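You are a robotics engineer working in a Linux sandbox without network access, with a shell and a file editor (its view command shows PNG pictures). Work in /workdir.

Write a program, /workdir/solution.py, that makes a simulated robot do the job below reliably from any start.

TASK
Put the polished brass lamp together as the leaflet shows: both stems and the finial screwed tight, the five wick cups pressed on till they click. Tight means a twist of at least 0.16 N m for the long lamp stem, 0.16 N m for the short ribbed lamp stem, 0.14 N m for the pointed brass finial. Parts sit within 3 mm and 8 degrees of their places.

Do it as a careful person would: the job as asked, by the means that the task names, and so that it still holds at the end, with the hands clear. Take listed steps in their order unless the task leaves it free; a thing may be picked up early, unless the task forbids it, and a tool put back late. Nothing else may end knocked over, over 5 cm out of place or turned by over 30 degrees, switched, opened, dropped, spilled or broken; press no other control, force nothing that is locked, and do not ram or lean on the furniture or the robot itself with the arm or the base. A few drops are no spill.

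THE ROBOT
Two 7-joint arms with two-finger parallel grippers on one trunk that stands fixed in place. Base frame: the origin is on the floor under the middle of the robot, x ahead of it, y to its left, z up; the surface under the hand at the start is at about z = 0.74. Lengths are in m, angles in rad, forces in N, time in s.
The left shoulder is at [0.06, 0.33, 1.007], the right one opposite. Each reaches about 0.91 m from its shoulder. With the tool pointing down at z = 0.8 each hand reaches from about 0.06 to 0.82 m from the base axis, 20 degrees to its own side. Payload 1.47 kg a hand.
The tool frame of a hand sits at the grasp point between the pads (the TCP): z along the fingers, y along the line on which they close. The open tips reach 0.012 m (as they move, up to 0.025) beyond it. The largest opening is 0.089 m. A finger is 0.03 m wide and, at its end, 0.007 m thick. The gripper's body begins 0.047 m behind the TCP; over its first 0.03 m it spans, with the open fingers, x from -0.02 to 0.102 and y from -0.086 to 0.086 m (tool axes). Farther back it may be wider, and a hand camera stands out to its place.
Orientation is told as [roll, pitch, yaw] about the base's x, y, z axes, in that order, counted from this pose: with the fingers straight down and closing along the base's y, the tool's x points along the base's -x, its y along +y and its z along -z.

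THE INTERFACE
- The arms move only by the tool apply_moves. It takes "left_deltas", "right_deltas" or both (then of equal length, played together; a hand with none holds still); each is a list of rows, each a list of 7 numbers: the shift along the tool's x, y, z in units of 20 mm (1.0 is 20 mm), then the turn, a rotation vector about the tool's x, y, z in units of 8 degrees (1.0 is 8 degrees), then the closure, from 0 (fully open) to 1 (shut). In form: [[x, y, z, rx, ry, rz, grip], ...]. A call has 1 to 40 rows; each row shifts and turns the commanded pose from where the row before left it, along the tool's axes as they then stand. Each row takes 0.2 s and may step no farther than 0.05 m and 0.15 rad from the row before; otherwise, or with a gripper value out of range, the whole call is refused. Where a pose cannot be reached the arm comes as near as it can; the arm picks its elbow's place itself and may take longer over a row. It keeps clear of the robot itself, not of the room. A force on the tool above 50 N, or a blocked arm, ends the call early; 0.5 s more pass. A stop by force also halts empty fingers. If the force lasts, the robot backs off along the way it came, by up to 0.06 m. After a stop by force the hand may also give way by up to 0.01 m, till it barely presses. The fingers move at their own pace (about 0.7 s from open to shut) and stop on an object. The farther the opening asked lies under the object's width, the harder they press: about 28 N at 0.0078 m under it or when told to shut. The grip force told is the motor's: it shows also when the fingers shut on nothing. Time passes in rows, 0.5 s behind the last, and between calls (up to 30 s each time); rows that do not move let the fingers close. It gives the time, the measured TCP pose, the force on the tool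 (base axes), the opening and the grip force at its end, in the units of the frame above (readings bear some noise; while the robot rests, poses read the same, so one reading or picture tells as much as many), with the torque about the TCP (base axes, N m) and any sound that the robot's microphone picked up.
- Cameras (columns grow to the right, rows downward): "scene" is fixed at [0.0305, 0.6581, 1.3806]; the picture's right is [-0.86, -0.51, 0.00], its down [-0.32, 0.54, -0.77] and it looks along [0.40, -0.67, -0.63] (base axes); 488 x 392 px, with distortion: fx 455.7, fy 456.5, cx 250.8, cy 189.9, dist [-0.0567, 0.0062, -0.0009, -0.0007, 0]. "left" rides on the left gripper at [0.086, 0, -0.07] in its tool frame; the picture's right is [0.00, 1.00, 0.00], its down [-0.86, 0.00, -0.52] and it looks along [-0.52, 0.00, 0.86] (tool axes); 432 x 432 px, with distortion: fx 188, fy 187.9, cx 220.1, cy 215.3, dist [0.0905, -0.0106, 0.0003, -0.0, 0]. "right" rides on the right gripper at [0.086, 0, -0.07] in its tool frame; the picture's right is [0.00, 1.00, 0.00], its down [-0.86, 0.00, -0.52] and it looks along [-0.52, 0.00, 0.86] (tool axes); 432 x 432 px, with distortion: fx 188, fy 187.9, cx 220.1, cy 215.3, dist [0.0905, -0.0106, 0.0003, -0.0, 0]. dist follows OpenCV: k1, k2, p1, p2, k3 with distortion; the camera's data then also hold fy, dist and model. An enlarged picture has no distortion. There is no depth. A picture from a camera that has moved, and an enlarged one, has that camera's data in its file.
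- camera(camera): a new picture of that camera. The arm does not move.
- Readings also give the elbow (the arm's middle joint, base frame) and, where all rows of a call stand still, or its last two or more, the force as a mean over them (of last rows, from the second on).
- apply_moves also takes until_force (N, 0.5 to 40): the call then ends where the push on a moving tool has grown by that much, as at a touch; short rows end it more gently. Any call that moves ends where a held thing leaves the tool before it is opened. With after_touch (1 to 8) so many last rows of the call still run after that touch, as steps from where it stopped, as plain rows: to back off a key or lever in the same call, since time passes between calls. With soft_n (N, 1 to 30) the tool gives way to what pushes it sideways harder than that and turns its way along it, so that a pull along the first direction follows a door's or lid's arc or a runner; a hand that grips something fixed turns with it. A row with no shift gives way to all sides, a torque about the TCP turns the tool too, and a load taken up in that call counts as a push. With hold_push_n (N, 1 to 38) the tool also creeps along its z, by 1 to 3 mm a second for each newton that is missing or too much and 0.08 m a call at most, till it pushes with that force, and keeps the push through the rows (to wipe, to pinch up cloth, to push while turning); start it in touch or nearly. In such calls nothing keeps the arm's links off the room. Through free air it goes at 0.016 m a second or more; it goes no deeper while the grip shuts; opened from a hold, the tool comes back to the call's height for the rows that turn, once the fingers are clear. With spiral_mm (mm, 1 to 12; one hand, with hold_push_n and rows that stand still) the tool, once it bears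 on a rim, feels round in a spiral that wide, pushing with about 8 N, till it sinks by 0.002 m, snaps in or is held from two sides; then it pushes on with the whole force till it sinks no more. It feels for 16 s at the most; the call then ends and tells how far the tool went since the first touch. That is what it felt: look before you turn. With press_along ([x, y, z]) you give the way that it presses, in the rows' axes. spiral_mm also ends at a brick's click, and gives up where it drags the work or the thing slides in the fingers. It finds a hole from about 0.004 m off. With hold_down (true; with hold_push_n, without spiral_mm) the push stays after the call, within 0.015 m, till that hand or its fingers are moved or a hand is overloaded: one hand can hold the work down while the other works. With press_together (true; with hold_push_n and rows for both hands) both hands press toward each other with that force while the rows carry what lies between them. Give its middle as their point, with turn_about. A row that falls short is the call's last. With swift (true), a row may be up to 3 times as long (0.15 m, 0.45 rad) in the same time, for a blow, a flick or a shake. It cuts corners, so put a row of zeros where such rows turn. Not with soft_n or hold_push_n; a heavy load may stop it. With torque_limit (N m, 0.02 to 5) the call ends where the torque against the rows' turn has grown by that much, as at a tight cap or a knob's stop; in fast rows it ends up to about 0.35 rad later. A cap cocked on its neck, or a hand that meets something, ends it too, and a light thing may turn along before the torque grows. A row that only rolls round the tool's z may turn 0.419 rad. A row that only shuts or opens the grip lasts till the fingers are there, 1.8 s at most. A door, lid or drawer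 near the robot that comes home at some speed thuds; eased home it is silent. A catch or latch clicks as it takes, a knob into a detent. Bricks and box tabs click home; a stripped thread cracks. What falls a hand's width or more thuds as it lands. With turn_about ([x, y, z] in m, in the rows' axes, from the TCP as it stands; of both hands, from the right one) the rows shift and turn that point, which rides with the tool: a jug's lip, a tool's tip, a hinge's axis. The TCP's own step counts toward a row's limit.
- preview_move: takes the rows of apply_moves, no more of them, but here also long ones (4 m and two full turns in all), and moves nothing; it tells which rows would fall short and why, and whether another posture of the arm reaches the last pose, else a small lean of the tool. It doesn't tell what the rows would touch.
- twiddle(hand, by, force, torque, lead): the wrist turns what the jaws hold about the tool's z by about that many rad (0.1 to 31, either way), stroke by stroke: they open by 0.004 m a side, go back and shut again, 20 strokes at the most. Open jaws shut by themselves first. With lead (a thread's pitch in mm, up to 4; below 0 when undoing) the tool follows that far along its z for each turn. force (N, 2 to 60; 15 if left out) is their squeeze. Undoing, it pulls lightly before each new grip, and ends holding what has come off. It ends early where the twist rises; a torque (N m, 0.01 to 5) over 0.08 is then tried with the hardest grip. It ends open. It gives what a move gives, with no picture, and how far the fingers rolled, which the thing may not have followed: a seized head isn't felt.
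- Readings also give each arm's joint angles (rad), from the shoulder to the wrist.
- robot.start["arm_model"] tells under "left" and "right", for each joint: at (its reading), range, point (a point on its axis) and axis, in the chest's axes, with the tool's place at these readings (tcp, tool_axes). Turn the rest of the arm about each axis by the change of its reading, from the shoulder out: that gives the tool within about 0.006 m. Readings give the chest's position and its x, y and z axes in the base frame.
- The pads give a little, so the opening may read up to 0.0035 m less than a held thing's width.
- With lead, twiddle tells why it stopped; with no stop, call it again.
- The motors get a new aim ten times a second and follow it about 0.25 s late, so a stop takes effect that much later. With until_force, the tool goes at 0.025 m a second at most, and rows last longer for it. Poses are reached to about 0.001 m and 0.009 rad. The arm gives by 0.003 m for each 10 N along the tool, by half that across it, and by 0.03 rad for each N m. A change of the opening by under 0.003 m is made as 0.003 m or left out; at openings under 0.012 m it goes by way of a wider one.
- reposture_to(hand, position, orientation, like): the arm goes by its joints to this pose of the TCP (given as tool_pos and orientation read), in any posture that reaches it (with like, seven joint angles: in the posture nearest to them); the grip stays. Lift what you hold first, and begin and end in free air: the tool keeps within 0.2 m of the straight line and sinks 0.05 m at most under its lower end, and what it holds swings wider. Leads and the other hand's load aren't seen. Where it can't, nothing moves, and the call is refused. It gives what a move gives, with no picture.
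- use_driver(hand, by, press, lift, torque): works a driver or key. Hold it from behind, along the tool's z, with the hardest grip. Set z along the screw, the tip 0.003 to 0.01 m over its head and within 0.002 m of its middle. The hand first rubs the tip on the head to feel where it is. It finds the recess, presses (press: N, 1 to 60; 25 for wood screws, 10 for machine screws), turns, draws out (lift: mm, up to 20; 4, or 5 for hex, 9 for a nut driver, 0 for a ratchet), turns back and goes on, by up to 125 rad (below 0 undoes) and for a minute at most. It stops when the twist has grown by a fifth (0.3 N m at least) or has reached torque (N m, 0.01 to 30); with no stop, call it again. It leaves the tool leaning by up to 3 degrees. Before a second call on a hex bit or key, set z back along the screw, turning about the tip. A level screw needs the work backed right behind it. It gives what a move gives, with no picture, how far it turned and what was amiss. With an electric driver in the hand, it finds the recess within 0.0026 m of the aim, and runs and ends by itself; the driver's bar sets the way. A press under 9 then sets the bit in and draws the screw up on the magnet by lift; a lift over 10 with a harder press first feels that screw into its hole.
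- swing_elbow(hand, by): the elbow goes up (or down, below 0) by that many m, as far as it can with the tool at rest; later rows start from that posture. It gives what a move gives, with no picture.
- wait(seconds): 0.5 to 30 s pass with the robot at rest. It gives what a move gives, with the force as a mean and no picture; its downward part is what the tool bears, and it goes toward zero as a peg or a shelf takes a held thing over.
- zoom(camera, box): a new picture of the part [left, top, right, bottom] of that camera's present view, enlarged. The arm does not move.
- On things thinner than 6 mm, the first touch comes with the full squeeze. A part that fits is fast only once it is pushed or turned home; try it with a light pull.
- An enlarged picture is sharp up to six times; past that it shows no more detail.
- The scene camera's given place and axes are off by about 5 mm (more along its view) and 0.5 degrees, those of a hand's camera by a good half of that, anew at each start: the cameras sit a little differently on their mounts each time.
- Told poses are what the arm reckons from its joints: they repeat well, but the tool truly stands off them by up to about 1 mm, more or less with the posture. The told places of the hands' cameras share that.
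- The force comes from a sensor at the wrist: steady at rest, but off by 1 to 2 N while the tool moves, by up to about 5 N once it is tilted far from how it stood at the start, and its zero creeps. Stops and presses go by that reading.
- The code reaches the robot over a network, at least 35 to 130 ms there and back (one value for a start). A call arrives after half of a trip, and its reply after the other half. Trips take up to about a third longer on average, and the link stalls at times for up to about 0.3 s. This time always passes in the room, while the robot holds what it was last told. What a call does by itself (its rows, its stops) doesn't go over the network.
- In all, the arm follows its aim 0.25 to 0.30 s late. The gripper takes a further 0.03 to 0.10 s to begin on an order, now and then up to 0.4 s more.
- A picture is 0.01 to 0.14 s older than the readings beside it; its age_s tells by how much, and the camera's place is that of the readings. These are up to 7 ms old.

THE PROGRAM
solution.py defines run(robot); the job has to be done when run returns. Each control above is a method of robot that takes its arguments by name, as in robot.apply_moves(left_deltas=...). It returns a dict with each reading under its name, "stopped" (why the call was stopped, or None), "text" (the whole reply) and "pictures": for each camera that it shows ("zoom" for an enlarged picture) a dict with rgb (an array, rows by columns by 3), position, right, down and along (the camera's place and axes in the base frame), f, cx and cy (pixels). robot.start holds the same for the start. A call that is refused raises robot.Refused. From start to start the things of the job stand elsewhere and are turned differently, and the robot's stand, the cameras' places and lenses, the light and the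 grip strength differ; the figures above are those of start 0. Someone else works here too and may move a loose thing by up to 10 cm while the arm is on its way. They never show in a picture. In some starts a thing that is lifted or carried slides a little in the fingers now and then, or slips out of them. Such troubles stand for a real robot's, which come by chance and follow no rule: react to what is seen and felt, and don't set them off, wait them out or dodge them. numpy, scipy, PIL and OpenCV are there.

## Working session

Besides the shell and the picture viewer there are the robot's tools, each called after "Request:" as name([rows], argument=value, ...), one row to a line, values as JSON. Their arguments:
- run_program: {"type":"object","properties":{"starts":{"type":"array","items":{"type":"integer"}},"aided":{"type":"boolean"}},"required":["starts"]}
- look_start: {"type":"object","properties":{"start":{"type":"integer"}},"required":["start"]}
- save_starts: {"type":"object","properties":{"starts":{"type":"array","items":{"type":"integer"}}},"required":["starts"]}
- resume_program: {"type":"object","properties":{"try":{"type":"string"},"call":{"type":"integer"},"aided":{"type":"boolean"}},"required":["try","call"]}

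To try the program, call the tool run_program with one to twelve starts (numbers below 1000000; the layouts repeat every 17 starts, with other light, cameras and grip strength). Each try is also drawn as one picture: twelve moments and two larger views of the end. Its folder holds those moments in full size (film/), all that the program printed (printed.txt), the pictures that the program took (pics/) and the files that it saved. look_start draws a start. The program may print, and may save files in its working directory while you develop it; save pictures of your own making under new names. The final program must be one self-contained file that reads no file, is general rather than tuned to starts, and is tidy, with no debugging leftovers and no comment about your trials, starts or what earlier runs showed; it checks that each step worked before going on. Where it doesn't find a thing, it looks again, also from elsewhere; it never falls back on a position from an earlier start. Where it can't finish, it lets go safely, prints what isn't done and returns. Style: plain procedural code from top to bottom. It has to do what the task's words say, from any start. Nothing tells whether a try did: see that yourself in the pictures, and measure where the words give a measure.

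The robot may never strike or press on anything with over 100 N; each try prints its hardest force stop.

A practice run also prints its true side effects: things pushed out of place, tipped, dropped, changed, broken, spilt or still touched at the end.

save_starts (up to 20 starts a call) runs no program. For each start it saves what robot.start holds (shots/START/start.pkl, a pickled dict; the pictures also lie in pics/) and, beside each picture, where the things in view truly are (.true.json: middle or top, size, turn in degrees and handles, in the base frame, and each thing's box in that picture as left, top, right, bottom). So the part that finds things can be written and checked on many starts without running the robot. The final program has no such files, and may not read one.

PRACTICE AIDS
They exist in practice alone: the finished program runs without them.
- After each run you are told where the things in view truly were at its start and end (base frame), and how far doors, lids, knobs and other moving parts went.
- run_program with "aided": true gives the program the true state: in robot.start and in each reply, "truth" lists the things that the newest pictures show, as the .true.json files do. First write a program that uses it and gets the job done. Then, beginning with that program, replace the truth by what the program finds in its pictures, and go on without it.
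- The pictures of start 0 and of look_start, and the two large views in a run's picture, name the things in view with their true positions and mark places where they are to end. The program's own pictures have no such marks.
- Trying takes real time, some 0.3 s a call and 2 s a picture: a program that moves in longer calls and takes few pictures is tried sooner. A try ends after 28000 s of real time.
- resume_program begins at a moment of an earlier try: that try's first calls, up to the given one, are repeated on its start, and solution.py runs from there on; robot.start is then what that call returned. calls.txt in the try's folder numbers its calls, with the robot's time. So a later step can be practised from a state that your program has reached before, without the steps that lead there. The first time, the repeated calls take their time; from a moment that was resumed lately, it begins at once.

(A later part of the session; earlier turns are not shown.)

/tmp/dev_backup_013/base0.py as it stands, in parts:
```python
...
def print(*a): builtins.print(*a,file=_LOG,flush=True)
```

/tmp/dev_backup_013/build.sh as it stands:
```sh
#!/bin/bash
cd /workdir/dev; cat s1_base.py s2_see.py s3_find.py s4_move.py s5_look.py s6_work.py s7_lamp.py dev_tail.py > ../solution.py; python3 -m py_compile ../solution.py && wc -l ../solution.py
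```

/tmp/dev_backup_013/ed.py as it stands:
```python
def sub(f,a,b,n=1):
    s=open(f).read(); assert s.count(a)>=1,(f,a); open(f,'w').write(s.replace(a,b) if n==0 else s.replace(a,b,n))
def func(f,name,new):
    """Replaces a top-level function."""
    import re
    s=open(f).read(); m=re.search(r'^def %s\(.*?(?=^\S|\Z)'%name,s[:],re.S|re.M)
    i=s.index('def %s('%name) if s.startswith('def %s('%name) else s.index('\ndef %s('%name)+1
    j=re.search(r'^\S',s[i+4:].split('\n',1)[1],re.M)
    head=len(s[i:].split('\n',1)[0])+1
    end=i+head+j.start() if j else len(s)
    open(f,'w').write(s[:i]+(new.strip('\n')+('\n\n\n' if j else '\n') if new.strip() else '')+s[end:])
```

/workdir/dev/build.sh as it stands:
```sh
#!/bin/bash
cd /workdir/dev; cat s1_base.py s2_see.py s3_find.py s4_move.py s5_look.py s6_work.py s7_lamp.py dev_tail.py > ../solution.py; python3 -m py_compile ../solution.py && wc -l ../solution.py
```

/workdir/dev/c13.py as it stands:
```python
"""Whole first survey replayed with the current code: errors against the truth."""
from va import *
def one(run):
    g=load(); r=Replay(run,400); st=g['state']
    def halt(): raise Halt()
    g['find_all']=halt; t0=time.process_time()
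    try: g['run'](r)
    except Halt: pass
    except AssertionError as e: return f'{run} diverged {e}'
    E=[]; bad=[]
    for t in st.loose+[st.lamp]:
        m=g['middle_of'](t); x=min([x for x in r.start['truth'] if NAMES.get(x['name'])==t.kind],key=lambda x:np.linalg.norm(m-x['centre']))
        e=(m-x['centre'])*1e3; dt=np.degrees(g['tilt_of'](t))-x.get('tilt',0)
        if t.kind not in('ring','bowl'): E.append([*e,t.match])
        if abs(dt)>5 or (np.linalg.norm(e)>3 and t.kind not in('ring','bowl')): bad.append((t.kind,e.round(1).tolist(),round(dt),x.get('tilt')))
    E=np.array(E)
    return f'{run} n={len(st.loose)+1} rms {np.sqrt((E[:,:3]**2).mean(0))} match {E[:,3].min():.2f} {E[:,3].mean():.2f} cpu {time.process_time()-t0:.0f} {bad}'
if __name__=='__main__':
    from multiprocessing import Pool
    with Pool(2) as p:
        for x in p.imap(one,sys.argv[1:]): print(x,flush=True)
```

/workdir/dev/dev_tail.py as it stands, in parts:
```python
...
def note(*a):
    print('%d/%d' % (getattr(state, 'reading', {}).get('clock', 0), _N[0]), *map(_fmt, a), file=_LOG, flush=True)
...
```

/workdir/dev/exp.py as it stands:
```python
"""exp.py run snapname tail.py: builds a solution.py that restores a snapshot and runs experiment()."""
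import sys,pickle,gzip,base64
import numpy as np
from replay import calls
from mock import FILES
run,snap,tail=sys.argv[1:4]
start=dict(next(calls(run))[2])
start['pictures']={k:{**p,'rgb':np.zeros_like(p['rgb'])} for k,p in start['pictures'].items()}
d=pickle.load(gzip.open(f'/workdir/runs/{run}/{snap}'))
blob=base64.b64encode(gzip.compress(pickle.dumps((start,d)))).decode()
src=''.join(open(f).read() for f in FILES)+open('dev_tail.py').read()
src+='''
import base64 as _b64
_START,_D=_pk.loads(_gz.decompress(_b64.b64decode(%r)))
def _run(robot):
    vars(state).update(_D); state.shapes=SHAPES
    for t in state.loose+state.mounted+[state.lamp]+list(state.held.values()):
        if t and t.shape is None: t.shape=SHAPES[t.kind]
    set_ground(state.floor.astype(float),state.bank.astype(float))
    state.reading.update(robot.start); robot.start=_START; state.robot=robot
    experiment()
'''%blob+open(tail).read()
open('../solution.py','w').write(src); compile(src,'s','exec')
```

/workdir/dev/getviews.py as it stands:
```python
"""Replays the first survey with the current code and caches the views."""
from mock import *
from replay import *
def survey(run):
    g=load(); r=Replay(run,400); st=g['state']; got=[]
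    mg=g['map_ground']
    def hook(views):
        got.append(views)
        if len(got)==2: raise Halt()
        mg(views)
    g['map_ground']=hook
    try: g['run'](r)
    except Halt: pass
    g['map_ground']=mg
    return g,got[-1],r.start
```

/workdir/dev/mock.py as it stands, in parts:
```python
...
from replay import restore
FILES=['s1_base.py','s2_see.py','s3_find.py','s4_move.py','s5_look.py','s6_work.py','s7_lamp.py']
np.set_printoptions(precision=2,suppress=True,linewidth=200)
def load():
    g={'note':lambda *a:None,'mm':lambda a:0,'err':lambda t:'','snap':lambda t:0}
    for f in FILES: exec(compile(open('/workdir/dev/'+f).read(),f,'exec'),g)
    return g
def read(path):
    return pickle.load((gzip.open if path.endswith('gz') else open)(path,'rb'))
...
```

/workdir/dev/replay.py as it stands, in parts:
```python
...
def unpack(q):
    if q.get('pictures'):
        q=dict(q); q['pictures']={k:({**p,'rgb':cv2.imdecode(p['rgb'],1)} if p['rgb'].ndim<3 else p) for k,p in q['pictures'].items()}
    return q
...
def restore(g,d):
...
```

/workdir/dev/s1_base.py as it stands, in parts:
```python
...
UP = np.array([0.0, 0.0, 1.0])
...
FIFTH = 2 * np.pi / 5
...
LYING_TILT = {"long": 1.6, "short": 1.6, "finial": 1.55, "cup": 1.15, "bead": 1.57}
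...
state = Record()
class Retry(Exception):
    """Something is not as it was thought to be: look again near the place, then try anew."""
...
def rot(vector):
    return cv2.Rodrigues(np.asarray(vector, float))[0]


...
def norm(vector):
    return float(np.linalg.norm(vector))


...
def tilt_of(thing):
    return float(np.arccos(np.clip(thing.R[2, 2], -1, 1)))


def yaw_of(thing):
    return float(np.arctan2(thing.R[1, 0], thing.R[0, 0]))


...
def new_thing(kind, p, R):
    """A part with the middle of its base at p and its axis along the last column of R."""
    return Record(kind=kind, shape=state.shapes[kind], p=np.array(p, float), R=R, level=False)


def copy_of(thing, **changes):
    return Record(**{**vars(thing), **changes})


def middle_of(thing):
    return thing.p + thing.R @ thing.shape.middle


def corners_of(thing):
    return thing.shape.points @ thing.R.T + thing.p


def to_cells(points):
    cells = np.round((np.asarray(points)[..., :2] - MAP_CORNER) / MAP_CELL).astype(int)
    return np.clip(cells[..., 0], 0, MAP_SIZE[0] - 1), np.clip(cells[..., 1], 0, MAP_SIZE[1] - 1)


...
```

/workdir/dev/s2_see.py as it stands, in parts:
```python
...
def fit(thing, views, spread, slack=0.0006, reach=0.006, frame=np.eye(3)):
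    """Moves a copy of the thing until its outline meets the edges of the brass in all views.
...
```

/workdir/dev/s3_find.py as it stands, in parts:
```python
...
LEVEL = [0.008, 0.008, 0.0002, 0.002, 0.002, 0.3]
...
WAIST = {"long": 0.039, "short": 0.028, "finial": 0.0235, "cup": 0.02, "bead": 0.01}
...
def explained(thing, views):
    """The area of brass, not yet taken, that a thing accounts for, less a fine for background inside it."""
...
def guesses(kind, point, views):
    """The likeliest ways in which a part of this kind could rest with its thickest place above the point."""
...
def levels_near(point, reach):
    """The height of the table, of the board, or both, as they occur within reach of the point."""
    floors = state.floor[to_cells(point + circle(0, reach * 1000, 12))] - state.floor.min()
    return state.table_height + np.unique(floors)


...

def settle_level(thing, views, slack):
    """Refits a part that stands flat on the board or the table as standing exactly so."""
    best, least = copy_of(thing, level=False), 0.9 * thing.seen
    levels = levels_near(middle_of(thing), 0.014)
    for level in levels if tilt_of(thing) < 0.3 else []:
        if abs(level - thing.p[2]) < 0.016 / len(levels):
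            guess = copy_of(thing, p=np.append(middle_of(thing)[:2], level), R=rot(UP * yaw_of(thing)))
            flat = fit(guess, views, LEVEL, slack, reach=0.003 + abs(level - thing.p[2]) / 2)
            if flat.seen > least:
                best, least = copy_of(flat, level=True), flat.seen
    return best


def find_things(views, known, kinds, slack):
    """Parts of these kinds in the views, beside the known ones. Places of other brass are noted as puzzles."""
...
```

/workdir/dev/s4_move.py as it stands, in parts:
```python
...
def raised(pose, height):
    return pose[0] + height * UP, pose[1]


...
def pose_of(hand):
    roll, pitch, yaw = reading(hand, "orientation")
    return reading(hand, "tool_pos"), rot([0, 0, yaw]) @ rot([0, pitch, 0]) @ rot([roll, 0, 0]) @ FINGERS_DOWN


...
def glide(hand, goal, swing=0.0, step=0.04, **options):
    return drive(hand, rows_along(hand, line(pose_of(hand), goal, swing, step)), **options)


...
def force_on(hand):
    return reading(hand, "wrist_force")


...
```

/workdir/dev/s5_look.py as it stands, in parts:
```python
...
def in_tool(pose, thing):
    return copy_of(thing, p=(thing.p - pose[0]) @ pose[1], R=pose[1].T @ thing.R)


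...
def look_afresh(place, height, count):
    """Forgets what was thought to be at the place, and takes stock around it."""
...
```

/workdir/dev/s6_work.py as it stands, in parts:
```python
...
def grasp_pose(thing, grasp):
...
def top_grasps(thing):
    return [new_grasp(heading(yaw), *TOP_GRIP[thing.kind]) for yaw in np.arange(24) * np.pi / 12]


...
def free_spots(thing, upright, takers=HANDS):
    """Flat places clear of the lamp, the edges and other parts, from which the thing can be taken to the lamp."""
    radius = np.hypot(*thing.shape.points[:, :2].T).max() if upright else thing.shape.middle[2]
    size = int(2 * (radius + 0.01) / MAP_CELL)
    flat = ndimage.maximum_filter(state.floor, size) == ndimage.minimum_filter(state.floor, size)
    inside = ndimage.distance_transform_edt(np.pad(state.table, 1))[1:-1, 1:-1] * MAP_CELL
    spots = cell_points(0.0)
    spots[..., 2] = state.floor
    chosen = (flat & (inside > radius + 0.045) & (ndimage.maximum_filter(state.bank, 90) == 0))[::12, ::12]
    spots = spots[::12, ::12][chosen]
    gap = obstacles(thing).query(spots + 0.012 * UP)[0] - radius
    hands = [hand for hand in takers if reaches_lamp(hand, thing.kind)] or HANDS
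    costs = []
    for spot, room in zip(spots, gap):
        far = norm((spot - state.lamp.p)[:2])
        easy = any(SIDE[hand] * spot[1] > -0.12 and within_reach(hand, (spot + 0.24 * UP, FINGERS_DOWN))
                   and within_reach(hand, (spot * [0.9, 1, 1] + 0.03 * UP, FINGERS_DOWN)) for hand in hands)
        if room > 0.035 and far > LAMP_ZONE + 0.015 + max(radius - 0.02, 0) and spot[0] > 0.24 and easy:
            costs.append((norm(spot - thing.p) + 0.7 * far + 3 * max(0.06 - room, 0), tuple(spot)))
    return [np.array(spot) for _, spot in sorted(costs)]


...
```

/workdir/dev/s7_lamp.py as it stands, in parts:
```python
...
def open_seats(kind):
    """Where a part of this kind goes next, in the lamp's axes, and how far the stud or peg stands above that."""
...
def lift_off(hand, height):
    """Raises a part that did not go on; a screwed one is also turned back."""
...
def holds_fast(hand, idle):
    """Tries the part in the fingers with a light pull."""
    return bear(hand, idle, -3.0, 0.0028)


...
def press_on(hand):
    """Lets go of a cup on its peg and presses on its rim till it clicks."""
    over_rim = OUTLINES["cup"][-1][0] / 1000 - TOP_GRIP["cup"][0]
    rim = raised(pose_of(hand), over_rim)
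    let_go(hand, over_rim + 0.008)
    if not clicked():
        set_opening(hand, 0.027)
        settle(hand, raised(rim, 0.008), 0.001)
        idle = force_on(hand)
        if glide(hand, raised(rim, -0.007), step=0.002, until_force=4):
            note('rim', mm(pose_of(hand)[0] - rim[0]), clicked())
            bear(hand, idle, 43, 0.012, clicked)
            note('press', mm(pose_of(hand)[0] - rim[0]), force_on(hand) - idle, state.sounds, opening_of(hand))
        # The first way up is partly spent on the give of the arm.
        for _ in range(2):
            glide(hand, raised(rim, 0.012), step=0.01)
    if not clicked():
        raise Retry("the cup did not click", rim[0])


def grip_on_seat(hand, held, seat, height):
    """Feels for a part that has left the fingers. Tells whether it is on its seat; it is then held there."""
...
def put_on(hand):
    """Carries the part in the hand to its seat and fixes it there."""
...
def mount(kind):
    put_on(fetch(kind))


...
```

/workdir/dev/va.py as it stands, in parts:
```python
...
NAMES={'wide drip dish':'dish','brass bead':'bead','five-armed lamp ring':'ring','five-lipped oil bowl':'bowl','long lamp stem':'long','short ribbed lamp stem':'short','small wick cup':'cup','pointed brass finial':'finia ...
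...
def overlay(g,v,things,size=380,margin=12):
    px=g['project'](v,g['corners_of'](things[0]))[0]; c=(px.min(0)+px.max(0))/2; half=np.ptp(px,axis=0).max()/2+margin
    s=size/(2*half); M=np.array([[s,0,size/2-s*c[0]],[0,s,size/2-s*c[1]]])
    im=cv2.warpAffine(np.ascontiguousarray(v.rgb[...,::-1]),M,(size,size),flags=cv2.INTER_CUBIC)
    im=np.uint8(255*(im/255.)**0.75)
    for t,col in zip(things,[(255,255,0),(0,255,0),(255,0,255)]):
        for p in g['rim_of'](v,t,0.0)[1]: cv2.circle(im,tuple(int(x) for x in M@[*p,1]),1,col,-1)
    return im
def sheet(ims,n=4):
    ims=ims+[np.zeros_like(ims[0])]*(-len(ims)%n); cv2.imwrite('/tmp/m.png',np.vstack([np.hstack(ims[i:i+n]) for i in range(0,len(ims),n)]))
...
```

```bash
cd /workdir/dev; timeout 570 python3 mock.py snaps/L*/s.gz 2>&1 | awk '{s=$0; n=gsub(/!/,"!",s); print $1,$2,$3,$4,$5,"issues",n; if(n>0||/Traceback/) print substr($0,index($0,"!"),300)}'
```

```text
L1 cpu 34 robot 558: issues 0
L10 cpu 27 robot 538: issues 0
L11 cpu 35 robot 631: issues 0
L12 cpu 36 robot 588: issues 0
L14 cpu 25 robot 535: issues 0
L15 cpu 36 robot 588: issues 0
L16 cpu 32 robot 528: issues 0
L2 cpu 39 robot 502: issues 0
L3 cpu 31 robot 544: issues 0
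L4 cpu 38 robot 576: issues 0
L5 cpu 28 robot 570: issues 0
L6 cpu 41 robot 603: issues 0
L7 cpu 49 robot 550: issues 0
L8 cpu 39 robot 597: issues 0
L9 cpu 34 robot 523: issues 0
```

```bash
cd /workdir/dev; cat > c14.py <<'EOF'
from getviews import *
from va import overlay,sheet,NAMES
run=sys.argv[1]; point=np.array([float(sys.argv[2]),float(sys.argv[3]),0.76]); kinds=sys.argv[4:]
g,views,start=survey(run); st=g['state']; g['map_ground'](views)
t=min(start['truth'],key=lambda t:np.linalg.norm(point-t['centre'])); print(t['name'],t['centre'],t.get('tilt'),'table',st.table_height)
for v in views:
    v.taken=np.zeros(v.label.shape,bool); v.worth=(((v.label==1)|v.glare)&~v.hidden).astype(np.int8)-2*(v.label==0).astype(np.int8)
vs=[v for v in views if g['in_sight'](v,point) and np.linalg.norm((v.place-point)[:2])<1.7*(v.place-point)[2]]
vs=sorted(vs,key=lambda v:np.linalg.norm(v.place-point))[:5]; print(len(vs),[v.place for v in vs])
best={}
for kind in kinds:
    for guess in g['guesses'](kind,point,vs[:3]):
        t=g['fit'](guess,vs,g['FREE'],0.001,reach=0.008); t=g['fit'](t,vs,g['FREE'],0.001,reach=0.003)
        a=g['explained'](t,vs)*1e6; s=a*t.match*g['plausibility'](t)
        print(kind,g['middle_of'](t)*1e3,round(np.degrees(g['tilt_of'](t))),round(t.match,2),round(t.seen,3),round(a),round(s),round(g['corners_of'](t)[:,2].min(),4),g['plausibility'](t))
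        if s>best.get(kind,(0,))[0]: best[kind]=(s,t)
ims=[]
for v in vs:
    v.rgb=np.array([[60,60,60],[255,200,0],[255,255,255],[255,0,255]],np.uint8)[v.label]; ims.append(overlay(g,v,[best[k][1] for k in kinds],size=300))
sheet(ims,5)
EOF
python3 c14.py 015_start30 0.264 -0.436 cup bead; cp /tmp/m.png /tmp/m1.png;  python3 c14.py 016_start85 0.43 -0.1 short finial cup; python3 -c "
import cv2,numpy as np; cv2.imwrite('/tmp/m.png',np.vstack([cv2.imread('/tmp/m1.png'),cv2.imread('/tmp/m.png')]))"
```

```text
small wick cup [0.264, -0.435, 0.753] 0 table 0.7389412935424556
2 [array([ 0.24, -0.26,  1.11]), array([ 0.56, -0.14,  1.11])]
cup [ 261.77 -438.7   744.97] 8 0.84 0.212 1462 987 0.7306 0.8
cup [ 259.53 -443.3   743.93] 37 0.66 0.152 1555 821 0.727 0.8
cup [ 260.34 -444.89  745.65] 46 0.61 0.152 1493 731 0.7288 0.8
cup [ 255.69 -440.14  751.18] 65 0.5 0.12 1163 578 0.7359 1
cup [ 260.36 -444.91  745.77] 46 0.61 0.153 1497 736 0.7289 0.8
cup [ 260.32 -444.75  745.59] 45 0.64 0.154 1507 771 0.7287 0.8
cup [ 255.78 -439.96  751.11] 65 0.49 0.119 1158 572 0.7357 1
cup [ 266.28 -432.87  761.34] 146 0.64 0.152 1235 706 0.7405 0.9
bead [ 263.54 -434.86  759.16] 45 0.75 0.123 1836 1381 0.7443 1
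bead [ 263.69 -434.67  759.51] 45 0.77 0.128 1829 1413 0.7447 1
bead [ 263.73 -434.4   759.64] 140 0.72 0.117 1693 880 0.7452 0.7200000000000001
bead [ 263.6  -434.7   759.39] 42 0.76 0.124 1840 1401 0.7448 1
short ribbed lamp stem [0.44, -0.091, 0.766] 93 table 0.7389614355577027
5 [array([ 0.46, -0.1 ,  1.12]), array([ 0.56, -0.14,  1.11]), array([ 0.23, -0.09,  1.11]), array([0.46, 0.1 , 1.12]), array([ 0.24, -0.27,  1.11])]
short [431.11 -97.53 774.66] 11 0.37 0.202 3344 981 0.7353 0.8
short [441.05 -90.96 764.99] 93 0.89 0.944 7735 6862 0.7513 1
short [ 422.88 -114.03  761.7 ] 89 0.29 0.252 3040 896 0.7455 1
short [441.07 -90.96 764.96] 93 0.89 0.952 7715 6881 0.7513 1
finial [434.68 -95.77 776.8 ] 15 0.44 0.146 4117 1832 0.7467 1
finial [435.8  -98.28 766.3 ] 83 0.71 0.28 6242 4405 0.7509 1
finial [ 428.63 -106.7   766.33] 86 0.58 0.252 5595 3264 0.7523 1
finial [434.4  -98.73 766.49] 94 0.72 0.333 5897 4223 0.7531 1
cup [433.79 -97.05 768.54] 30 0.22 0.09 2542 565 0.7519 1
cup [437.76 -93.6  765.99] 73 0.38 0.146 2896 1093 0.751 1
cup [438.89 -97.86 762.99] 51 0.23 0.099 3067 698 0.7463 1
cup [ 426.74 -107.85  764.75] 76 0.32 0.112 2992 967 0.7493 1
cup [ 438.11 -101.16  772.83] 72 0.36 0.147 2801 799 0.7581 0.8
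cup [436.76 -92.92 766.41] 89 0.31 0.119 2812 858 0.7486 1
cup [ 428.68 -107.8   762.99] 68 0.27 0.092 2978 793 0.748 1
cup [ 432.94 -103.14  757.62] 170 0.36 0.141 2790 721 0.7418 0.7200000000000001
```

View /tmp/m.png

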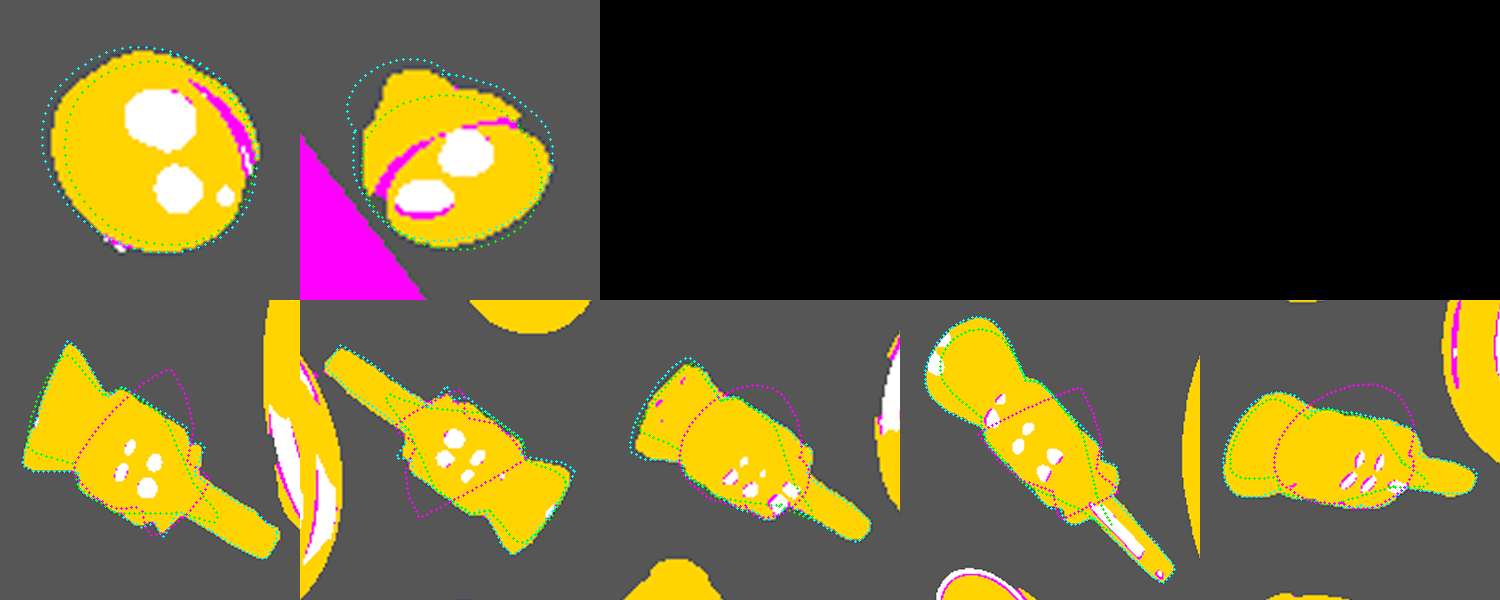

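```bash
cd /workdir/dev; cat > c15.py <<'EOF'
from getviews import *
run=sys.argv[1]; near=np.array([float(sys.argv[2]),float(sys.argv[3])])
g,views,start=survey(run); st=g['state']; g['map_ground'](views)
rec=g['recognise']; fit=g['fit']
def r2(point,thickness,vs,kinds,slack):
    show=np.linalg.norm(point[:2]-near)<0.04
    if show:
        print('point',point*1e3,thickness)
        def f2(t,*a,**k):
            o=fit(t,*a,**k)
            if t.kind in sys.argv[4:]: print('  ',t.kind,g['middle_of'](t)*1e3,t.R[:,2],'->',g['middle_of'](o)*1e3,o.R[:,2],round(o.match,2),round(o.seen,2))
            return o
        g['fit']=f2
    o=rec(point,thickness,vs,kinds,slack); g['fit']=fit
    return o
g['recognise']=r2
g['find_things'](views,[],list(g['COUNTS']),0.001)
EOF
python3 c15.py 016_start85 0.43 -0.1 short
```

```text
point [ 428.   -110.    758.96] 0.014
   short [ 428.   -110.    787.96] [0. 0. 1.] -> [ 428.3  -106.88  785.8 ] [-0.07  0.14  0.99] 0.36 0.22
   short [ 424.56 -118.31  765.57] [-0.38 -0.92 -0.03] -> [ 422.04 -115.86  766.02] [-0.6  -0.8   0.05] 0.32 0.28
   short [ 421.64 -116.36  765.57] [-0.71 -0.71 -0.03] -> [ 421.67 -115.56  765.86] [-0.64 -0.77  0.04] 0.31 0.27
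   short [ 434.36 -103.64  765.57] [ 0.71  0.71 -0.03] -> [ 431.5  -102.7   768.62] [ 0.61  0.79 -0.03] 0.32 0.24
```

```bash
cd /workdir/dev; cat > e53.py <<'EOF'
from ed import *
func('s3_find.py','guesses','''def guesses(kind, point, views):
    """The likeliest ways in which a part of this kind could rest with a thick place of it above the point."""
    turns = np.arange(6) * FIFTH / 6 if kind in ("ring", "bowl") else [0]
    ways = [(0, [0], turns, 2)]
    if kind in ("cup", "bead"):
        ways.append((LYING_TILT[kind], [WAIST[kind]], np.arange(16) * np.pi / 8, 6 if kind == "cup" else 3))
    elif kind in WAIST:
        ways.append((LYING_TILT[kind], np.array([1, 0.6, 0.2]) * WAIST[kind], np.arange(16) * np.pi / 8, 4))
    if kind in ("cup", "dish", "bowl", "ring"):
        ways.append((np.pi, [0], turns, 1))
    for tilt, heights, turns, count in ways:
        frames = [rot(UP * angle) @ rot([0, tilt, 0]) for angle in turns]
        things = [new_thing(kind, point - height * R[:, 2], R) for R in frames for height in heights]
        for thing in things:
            thing.p[2] += state.floor[to_cells(point)] - corners_of(thing)[:, 2].min()
        yield from sorted(things, key=lambda thing: -explained(thing, views))[:count]
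''')
EOF
python3 - <<'EOF'
from mock import *
g=load(); print({k:len(s.pieces) for k,s in g['SHAPES'].items()})
EOF
python3 e53.py; ./build.sh; (timeout 400 python3 c4.py $(cd ../runs; ls -d 016_start{47,52,53,54,55}) > /tmp/a.txt 2>&1 &) ; timeout 400 python3 c4.py $(cd ../runs; ls -d 016_start{56,57,58,62,85}) > /tmp/b.txt 2>&1; sleep 10; cat /tmp/a.txt /tmp/b.txt | sed "s/('ring'[^)]*)[^)]*)[^)]*))//" | cut -c1-250
```

```text
{'foot': 5, 'dish': 2, 'bead': 1, 'long': 6, 'ring': 21, 'short': 4, 'cup': 2, 'bowl': 7, 'finial': 3}
2098 ../solution.py
016_start47 14 bad [] puzzles []
016_start52 14 bad [] puzzles []
016_start53 14 bad [] puzzles []
016_start54 14 bad [] puzzles []
016_start55 14 bad [] puzzles []
016_start56 14 bad [] puzzles []
016_start57 14 bad [] puzzles []
016_start58 14 bad [] puzzles []
016_start62 14 bad [] puzzles []
016_start85 14 bad [] puzzles []
```

```bash
cd /workdir/dev; cat > x2.py <<'EOF'
def experiment():
    h = 'right'; state.held[h] = None; state.closure[h] = 1 - 0.0486 / 0.089; state.sounds = ''
    p, R = pose_of(h)
    seat = min(open_seats('cup')[0], key=lambda s: norm((state.lamp.p + state.lamp.R @ s - p)[:2]))
    cup = min([t for t in state.loose if t.kind == 'cup'], key=lambda t: norm(t.p[:2] - [0.456, -0.268]))
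    state.loose = [t for t in state.loose if t is not cup]
    grasp = top_grasps(cup)[0]
    held = copy_of(in_tool(grasp_pose(cup, grasp), cup), width=0.0356, grasp=grasp)
    note('regrip', grip_on_seat(h, held, seat, 1.008)); idle = force_on(h)
    note('fast', holds_fast(h, idle))
    lift_off(h, 1.008)
    real = clicked
    calls = [0]
    def deaf(): return False
    inner = press_on
    def press(hand):
        inner(hand); state.sounds = ''
        raise Retry('test: no click')
    globals()['press_on'] = press
    put_on(h)
    globals()['press_on'] = inner
    look_afresh(np.array([0.264, -0.005, 0.76]), 0.24, 2)
    mount('cup')
EOF
python3 exp.py 016_start47 snap_0794_mount.gz x2.py
```

```text
(no output)
```

Request:
resume_program(try="016_start47", call=823, aided=true)

```text
start 47: the program ran to its end; ended at 1154 s after 116 calls; force stops 0; side effects: none; picture: runs/018_start47/film.png
truly, at the start (base frame, m): wide drip dish middle [0.565, 0.126, 0.759], turned -177.0 degrees; brass bead middle [0.364, 0.014, 0.762], turned 46.0 degrees; five-armed lamp ring middle [0.299, 0.143, 0.764], turned 110.0 degrees; brass bead middle [0.533, -0.189, 0.762], turned -41.0 degrees; five-lipped oil bowl middle [0.529, -0.347, 0.763], turned 175.0 degrees; long lamp stem middle [0.333, -0.099, 0.766], turned 2.0 degrees; short ribbed lamp stem middle [0.238, -0.112, 0.766], turned -52.0 degrees; small wick cup middle [0.284, -0.023, 0.765], turned 180.0 degrees; small wick cup middle [0.3, -0.163, 0.765], turned -65.0 degrees; small wick cup middle [0.379, -0.448, 0.753], turned -176.0 degrees; small wick cup middle [0.264, -0.435, 0.753], turned -66.0 degrees; small wick cup middle [0.357, -0.39, 0.765], turned 178.0 degrees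; pointed brass finial middle [0.347, -0.27, 0.766], turned 28.0 degrees; brass lamp foot middle [0.429, -0.09, 0.799], turned 90.0 degrees; red felt board middle [0.389, -0.09, 0.746], turned -90.0 degrees; brass lamp leaflet middle [0.72, -0.378, 0.873], turned -90.0 degrees
truly, at the end (base frame, m): wide drip dish middle [0.415, -0.095, 0.808], turned 167.0 degrees; brass bead middle [0.416, -0.094, 0.828], turned 31.0 degrees; five-armed lamp ring middle [0.41, -0.094, 0.92], turned 84.0 degrees; brass bead middle [0.416, -0.095, 0.942], turned -50.0 degrees; five-lipped oil bowl middle [0.529, -0.347, 0.763], turned 175.0 degrees; long lamp stem middle [0.416, -0.095, 0.899], turned -12.0 degrees; short ribbed lamp stem middle [0.416, -0.095, 0.99], turned 14.0 degrees; small wick cup middle [0.465, -0.067, 0.938], turned -167.0 degrees; small wick cup middle [0.405, -0.04, 0.938], turned -42.0 degrees; small wick cup middle [0.379, -0.448, 0.753], turned -176.0 degrees; small wick cup middle [0.288, -0.507, 0.753], turned -88.0 degrees; small wick cup middle [0.357, -0.39, 0.765], turned 178.0 degrees; pointed brass finial middle [0.359, -0.267, 0.78], turned 149.0 degrees; brass lamp foot middle [0.416, -0.095, 0.799], turned 75.0 degrees; red felt board middle [0.389, -0.09, 0.746], turned -90.0 degrees; brass lamp leaflet middle [0.72, -0.378, 0.873], turned -90.0 degrees
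```

```bash
cd /workdir/dev; ./build.sh; cut -c1-220 ../runs/018_start47/dev.txt
```

```text
2098 ../solution.py
1034/4 lamp [-11.3 -1.7] yaw -0.173 m 0.849 0.522 abs 0.032 ERR[-0.7 1.6 0.3] t0/0
1039/7 on seat cup 1.2 0.034 0.036
1039/7 regrip True
1042/10 fast False
1047/14 load [-0.3 0 -3.3] ax [-0 0] m 0.727 0.024 abs 0.001 ERR[-0.9 2.5 1.6] t0/0 was ERR[-1 2.8 -1.7] t0/0
1047/14 load [-2.7 -0 -1] ax [-0.023 0.005] m 0.611 0.016 abs 0 ERR[-0.2 -0 -0.7] t2/0 was ERR[-1 2.8 -1.7] t0/0
1047/15 lamp [0.3 -0.8] yaw 0.017 m 0.829 0.225 abs 0.025 ERR[-0.4 0.9 -0.5] t0/0
1054/20 lowered 0.5 of 8 [-0.4 1.1] [0.7 1.3 1.2]
1061/26 rim [-0.2 0.1 1.9] False
1071/36 SOUND (snap)
1072/36 press [1.7 1.7 -0.8] [-2.7 -3 27.6] snap 0.025
1075/38 MISHAP test: no click
1078/42 lamp [-0.3 0.9] yaw -0.072 m 0.849 0.538 abs 0.026 ERR[-0.6 1.6 0.4] t0/0
1083/45 on seat cup 1.9 0.035 0.036
1087/48 PUT cup True
1091/53 lamp [0.5 -0.3] yaw 0.015 m 0.879 0.576 abs 0.017 ERR[-0.2 1.4 -0] t0/0
1101/72 lamp [0.3 -1.6] yaw -0.007 m 0.885 0.369 abs 0.002 ERR[0.2 0 -0.7] t0/0
1101/72 stock ((cup, [0.263 -0.004 0.77], 7, False, 0.993)) missing ()
1101/72 PICK right cup [0.263 -0.004 0.77] t 0.114
1108/78 close [2.9 0.4 -0.3] ax 0.014 m 0.659 0.084 abs 0.025 ERR[1.9 1.3 5] t6/0
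1116/83 gripped 36  [-0.2 0.1 0.1] [1.2 0.1 -0.4]
1116/84 absence 0.097 ERR[2.9 0.2 5] t6/0
1126/92 load [-0 0.1 3.3] ax [-0 0] m 0.591 0.02 abs 0.002 ERR[1.4 1.5 2.1] t0/6 was ERR[1.3 1.6 5.4] t0/6
1126/92 load [0.7 0.2 4.6] ax [-0.102 -0.001] m 0.875 0.032 abs 0 ERR[0.8 1.1 0.8] t6/6 was ERR[1.3 1.6 5.4] t0/6
1126/93 lamp [0.5 1] yaw 0.014 m 0.76 0.237 abs 0.028 ERR[0.5 1 -0.2] t0/0
1130/95 lowered 2 of 8 [1.1 0.2] [1 0.7 1.3]
1137/100 rim [0.6 0.6 -4] False
1146/109 SOUND (snap)
1147/109 press [1.3 1.5 -7] [-0.5 -0.2 21.3] snap 0.027
1149/111 PUT cup True
1153/116 lamp [0 0.2] yaw 0.022 m 0.851 0.61 abs 0.021 ERR[0.4 1.1 -0.3] t0/0
1153/116 END real 383 s cpu 4 s (198500)
```

```bash
cd /workdir/dev; cat > c16.py <<'EOF'
from va import *
g=load(); restore(g,read('/workdir/runs/016_start47/snap_0794_mount.gz')); st=g['state']
views=[]; tiles=[]
for i,(n,k,q) in enumerate(calls('018_start47')):
    if 54<=i<=72 and n=='zoom':
        tiles.append(unpack(q)['pictures']['zoom'])
        if len(tiles)==6:
            pic=g['stitch'](tiles,560.0); v=g['make_view'](k['camera'],pic,0.0486); v.rgb=pic['rgb']; views.append(v); tiles=[]
print([v.place for v in views])
th=g['new_thing']('cup',[0.2637,-0.005,0.751],np.eye(3))
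free=g['fit'](th,views,g['FREE'],0.001,reach=0.004); flat=g['fit'](th,views,g['LEVEL'],0.001,reach=0.004)
for t in(free,flat,g['settle_level'](free,views,0.001)): print(g['middle_of'](t)*1e3,g['tilt_of'](t),t.match,t.seen,[s.shift*1e3 for s in t.sightings])
ims=[overlay(g,v,[flat,free]) for v in views]
for v in views:
    v.rgb=np.array([[60,60,60],[255,200,0],[255,255,255],[255,0,255]],np.uint8)[v.label]; ims.append(overlay(g,v,[flat,free]))
sheet(ims)
EOF
python3 c16.py
```

```text
[array([0.24, 0.09, 1.05]), array([ 0.37, -0.03,  1.05])]
[264.54  -3.64 770.  ] 0.06619251482340954 0.9379310344827586 0.20400000000000001 [array([-0.89,  0.61, -0.5 ]), array([ 0.69, -0.88, -0.54])]
[263.41  -4.71 764.07] 0.0001859723084633362 0.9558823529411765 0.195 [array([ 0.17, -0.48,  0.31]), array([-0.4 ,  0.2 ,  0.27])]
[263.44  -4.68 764.21] 0.00015941009798338992 0.9343065693430657 0.192 [array([ 0.15, -0.49,  0.31]), array([-0.39,  0.18,  0.26])]
```

View /tmp/m.png

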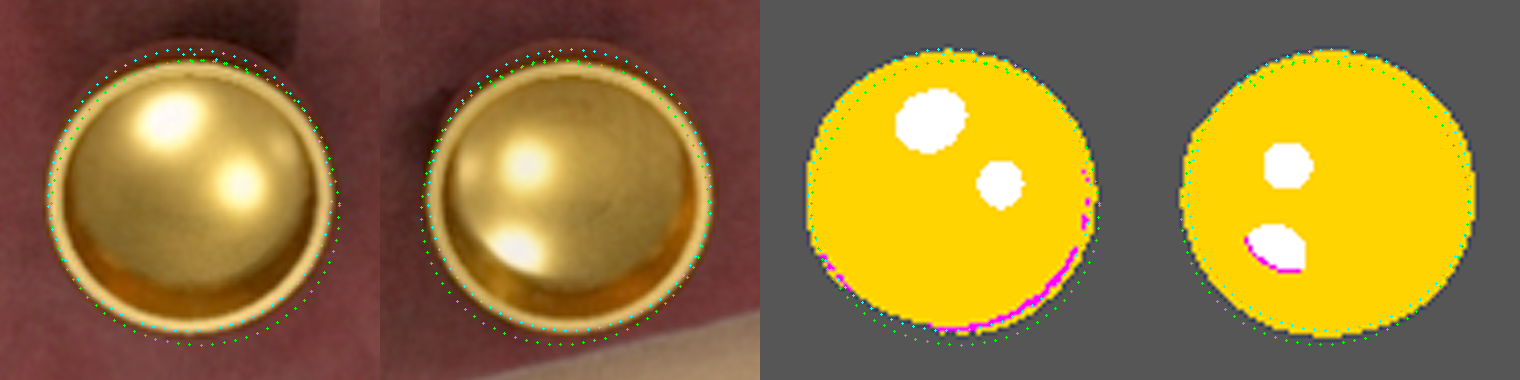

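```bash
cd /workdir/dev; cat > e54.py <<'EOF'
from ed import *
func('s3_find.py','settle_level','''def settle_level(thing, views, slack):
    """Refits a part that stands flat on the board or the table as standing exactly so."""
    middle = middle_of(thing)
    near_edge = len(levels_near(middle, radius_of(thing) + 0.005)) > 1
    best, least = copy_of(thing, level=False), (0.9 if near_edge else 0.7) * thing.seen
    levels = levels_near(middle, 0.014)
    for level in levels if tilt_of(thing) < 0.3 else []:
        if abs(level - thing.p[2]) < 0.016 / len(levels):
            guess = copy_of(thing, p=np.append(middle[:2], level), R=rot(UP * yaw_of(thing)))
            flat = fit(guess, views, LEVEL, slack, reach=0.003 + abs(level - thing.p[2]) / 2)
            if flat.seen > least:
                best, least = copy_of(flat, level=True), flat.seen
    return best
''')
sub('s1_base.py','''def corners_of(thing):''','''def radius_of(thing):
    return np.hypot(*thing.shape.points[:, :2].T).max()


def corners_of(thing):''')
sub('s6_work.py','radius = np.hypot(*thing.shape.points[:, :2].T).max() if upright','radius = radius_of(thing) if upright')
sub('s7_lamp.py','glide(hand, raised(rim, -0.007), step=0.002','glide(hand, raised(rim, -0.009), step=0.002')
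EOF
python3 e54.py; ./build.sh; python3 c13.py 016_start54 016_start55; python3 mock.py snaps/L5/s.gz snaps/L0/s.gz | cut -c1-200
```

```text
2104 ../solution.py
016_start54 n=14 rms [0.47 0.54 1.11] match 0.88 0.93 cpu 49 []
016_start55 n=14 rms [0.41 0.36 0.51] match 0.77 0.89 cpu 48 []
L5 cpu 29 robot 570: l:long(t1.6 s1.07 f1 d12 r0.0) >[0.65 0.09] r:finial(t1.6 s1.13 f1 d8 r-0.0) ~l >[ 0.46 -0.17] r:short(t1.6 s2.22 f1 d5 r-0.0) >[ 0.54 -0.23]LYING r:short(t1.6 s1.00 f1 d10 r-0.0)
multiprocessing.pool.RemoteTraceback: 
"""
Traceback (most recent call last):
  File "/workdir/dev/mock.py", line 82, in job
    out=[]; g=setup(path,out.append); t=time.process_time()
              ~~~~~^^^^^^^^^^^^^^^^^
  File "/workdir/dev/mock.py", line 57, in setup
    g=load(); restore(g,read(path)); st=g['state']; st.robot=m=Mock(g,log)
                        ~~~~^^^^^^
  File "/workdir/dev/mock.py", line 12, in read
    return pickle.load((gzip.open if path.endswith('gz') else open)(path,'rb'))
                       ~~~~~~~~~~~~~~~~~~~~~~~~~~~~~~~~~~~~~~~~~~~~^^^^^^^^^^^
FileNotFoundError: [Errno 2] No such file or directory: 'snaps/L0/s.gz'
"""

The above exception was the direct cause of the following exception:

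Traceback (most recent call last):
  File "/workdir/dev/mock.py", line 92, in <module>
    for r in p.imap(job,sys.argv[1:]): print(r,flush=True)
             ~~~~~~^^^^^^^^^^^^^^^^^^
FileNotFoundError: [Errno 2] No such file or directory: 'snaps/L0/s.gz'
```

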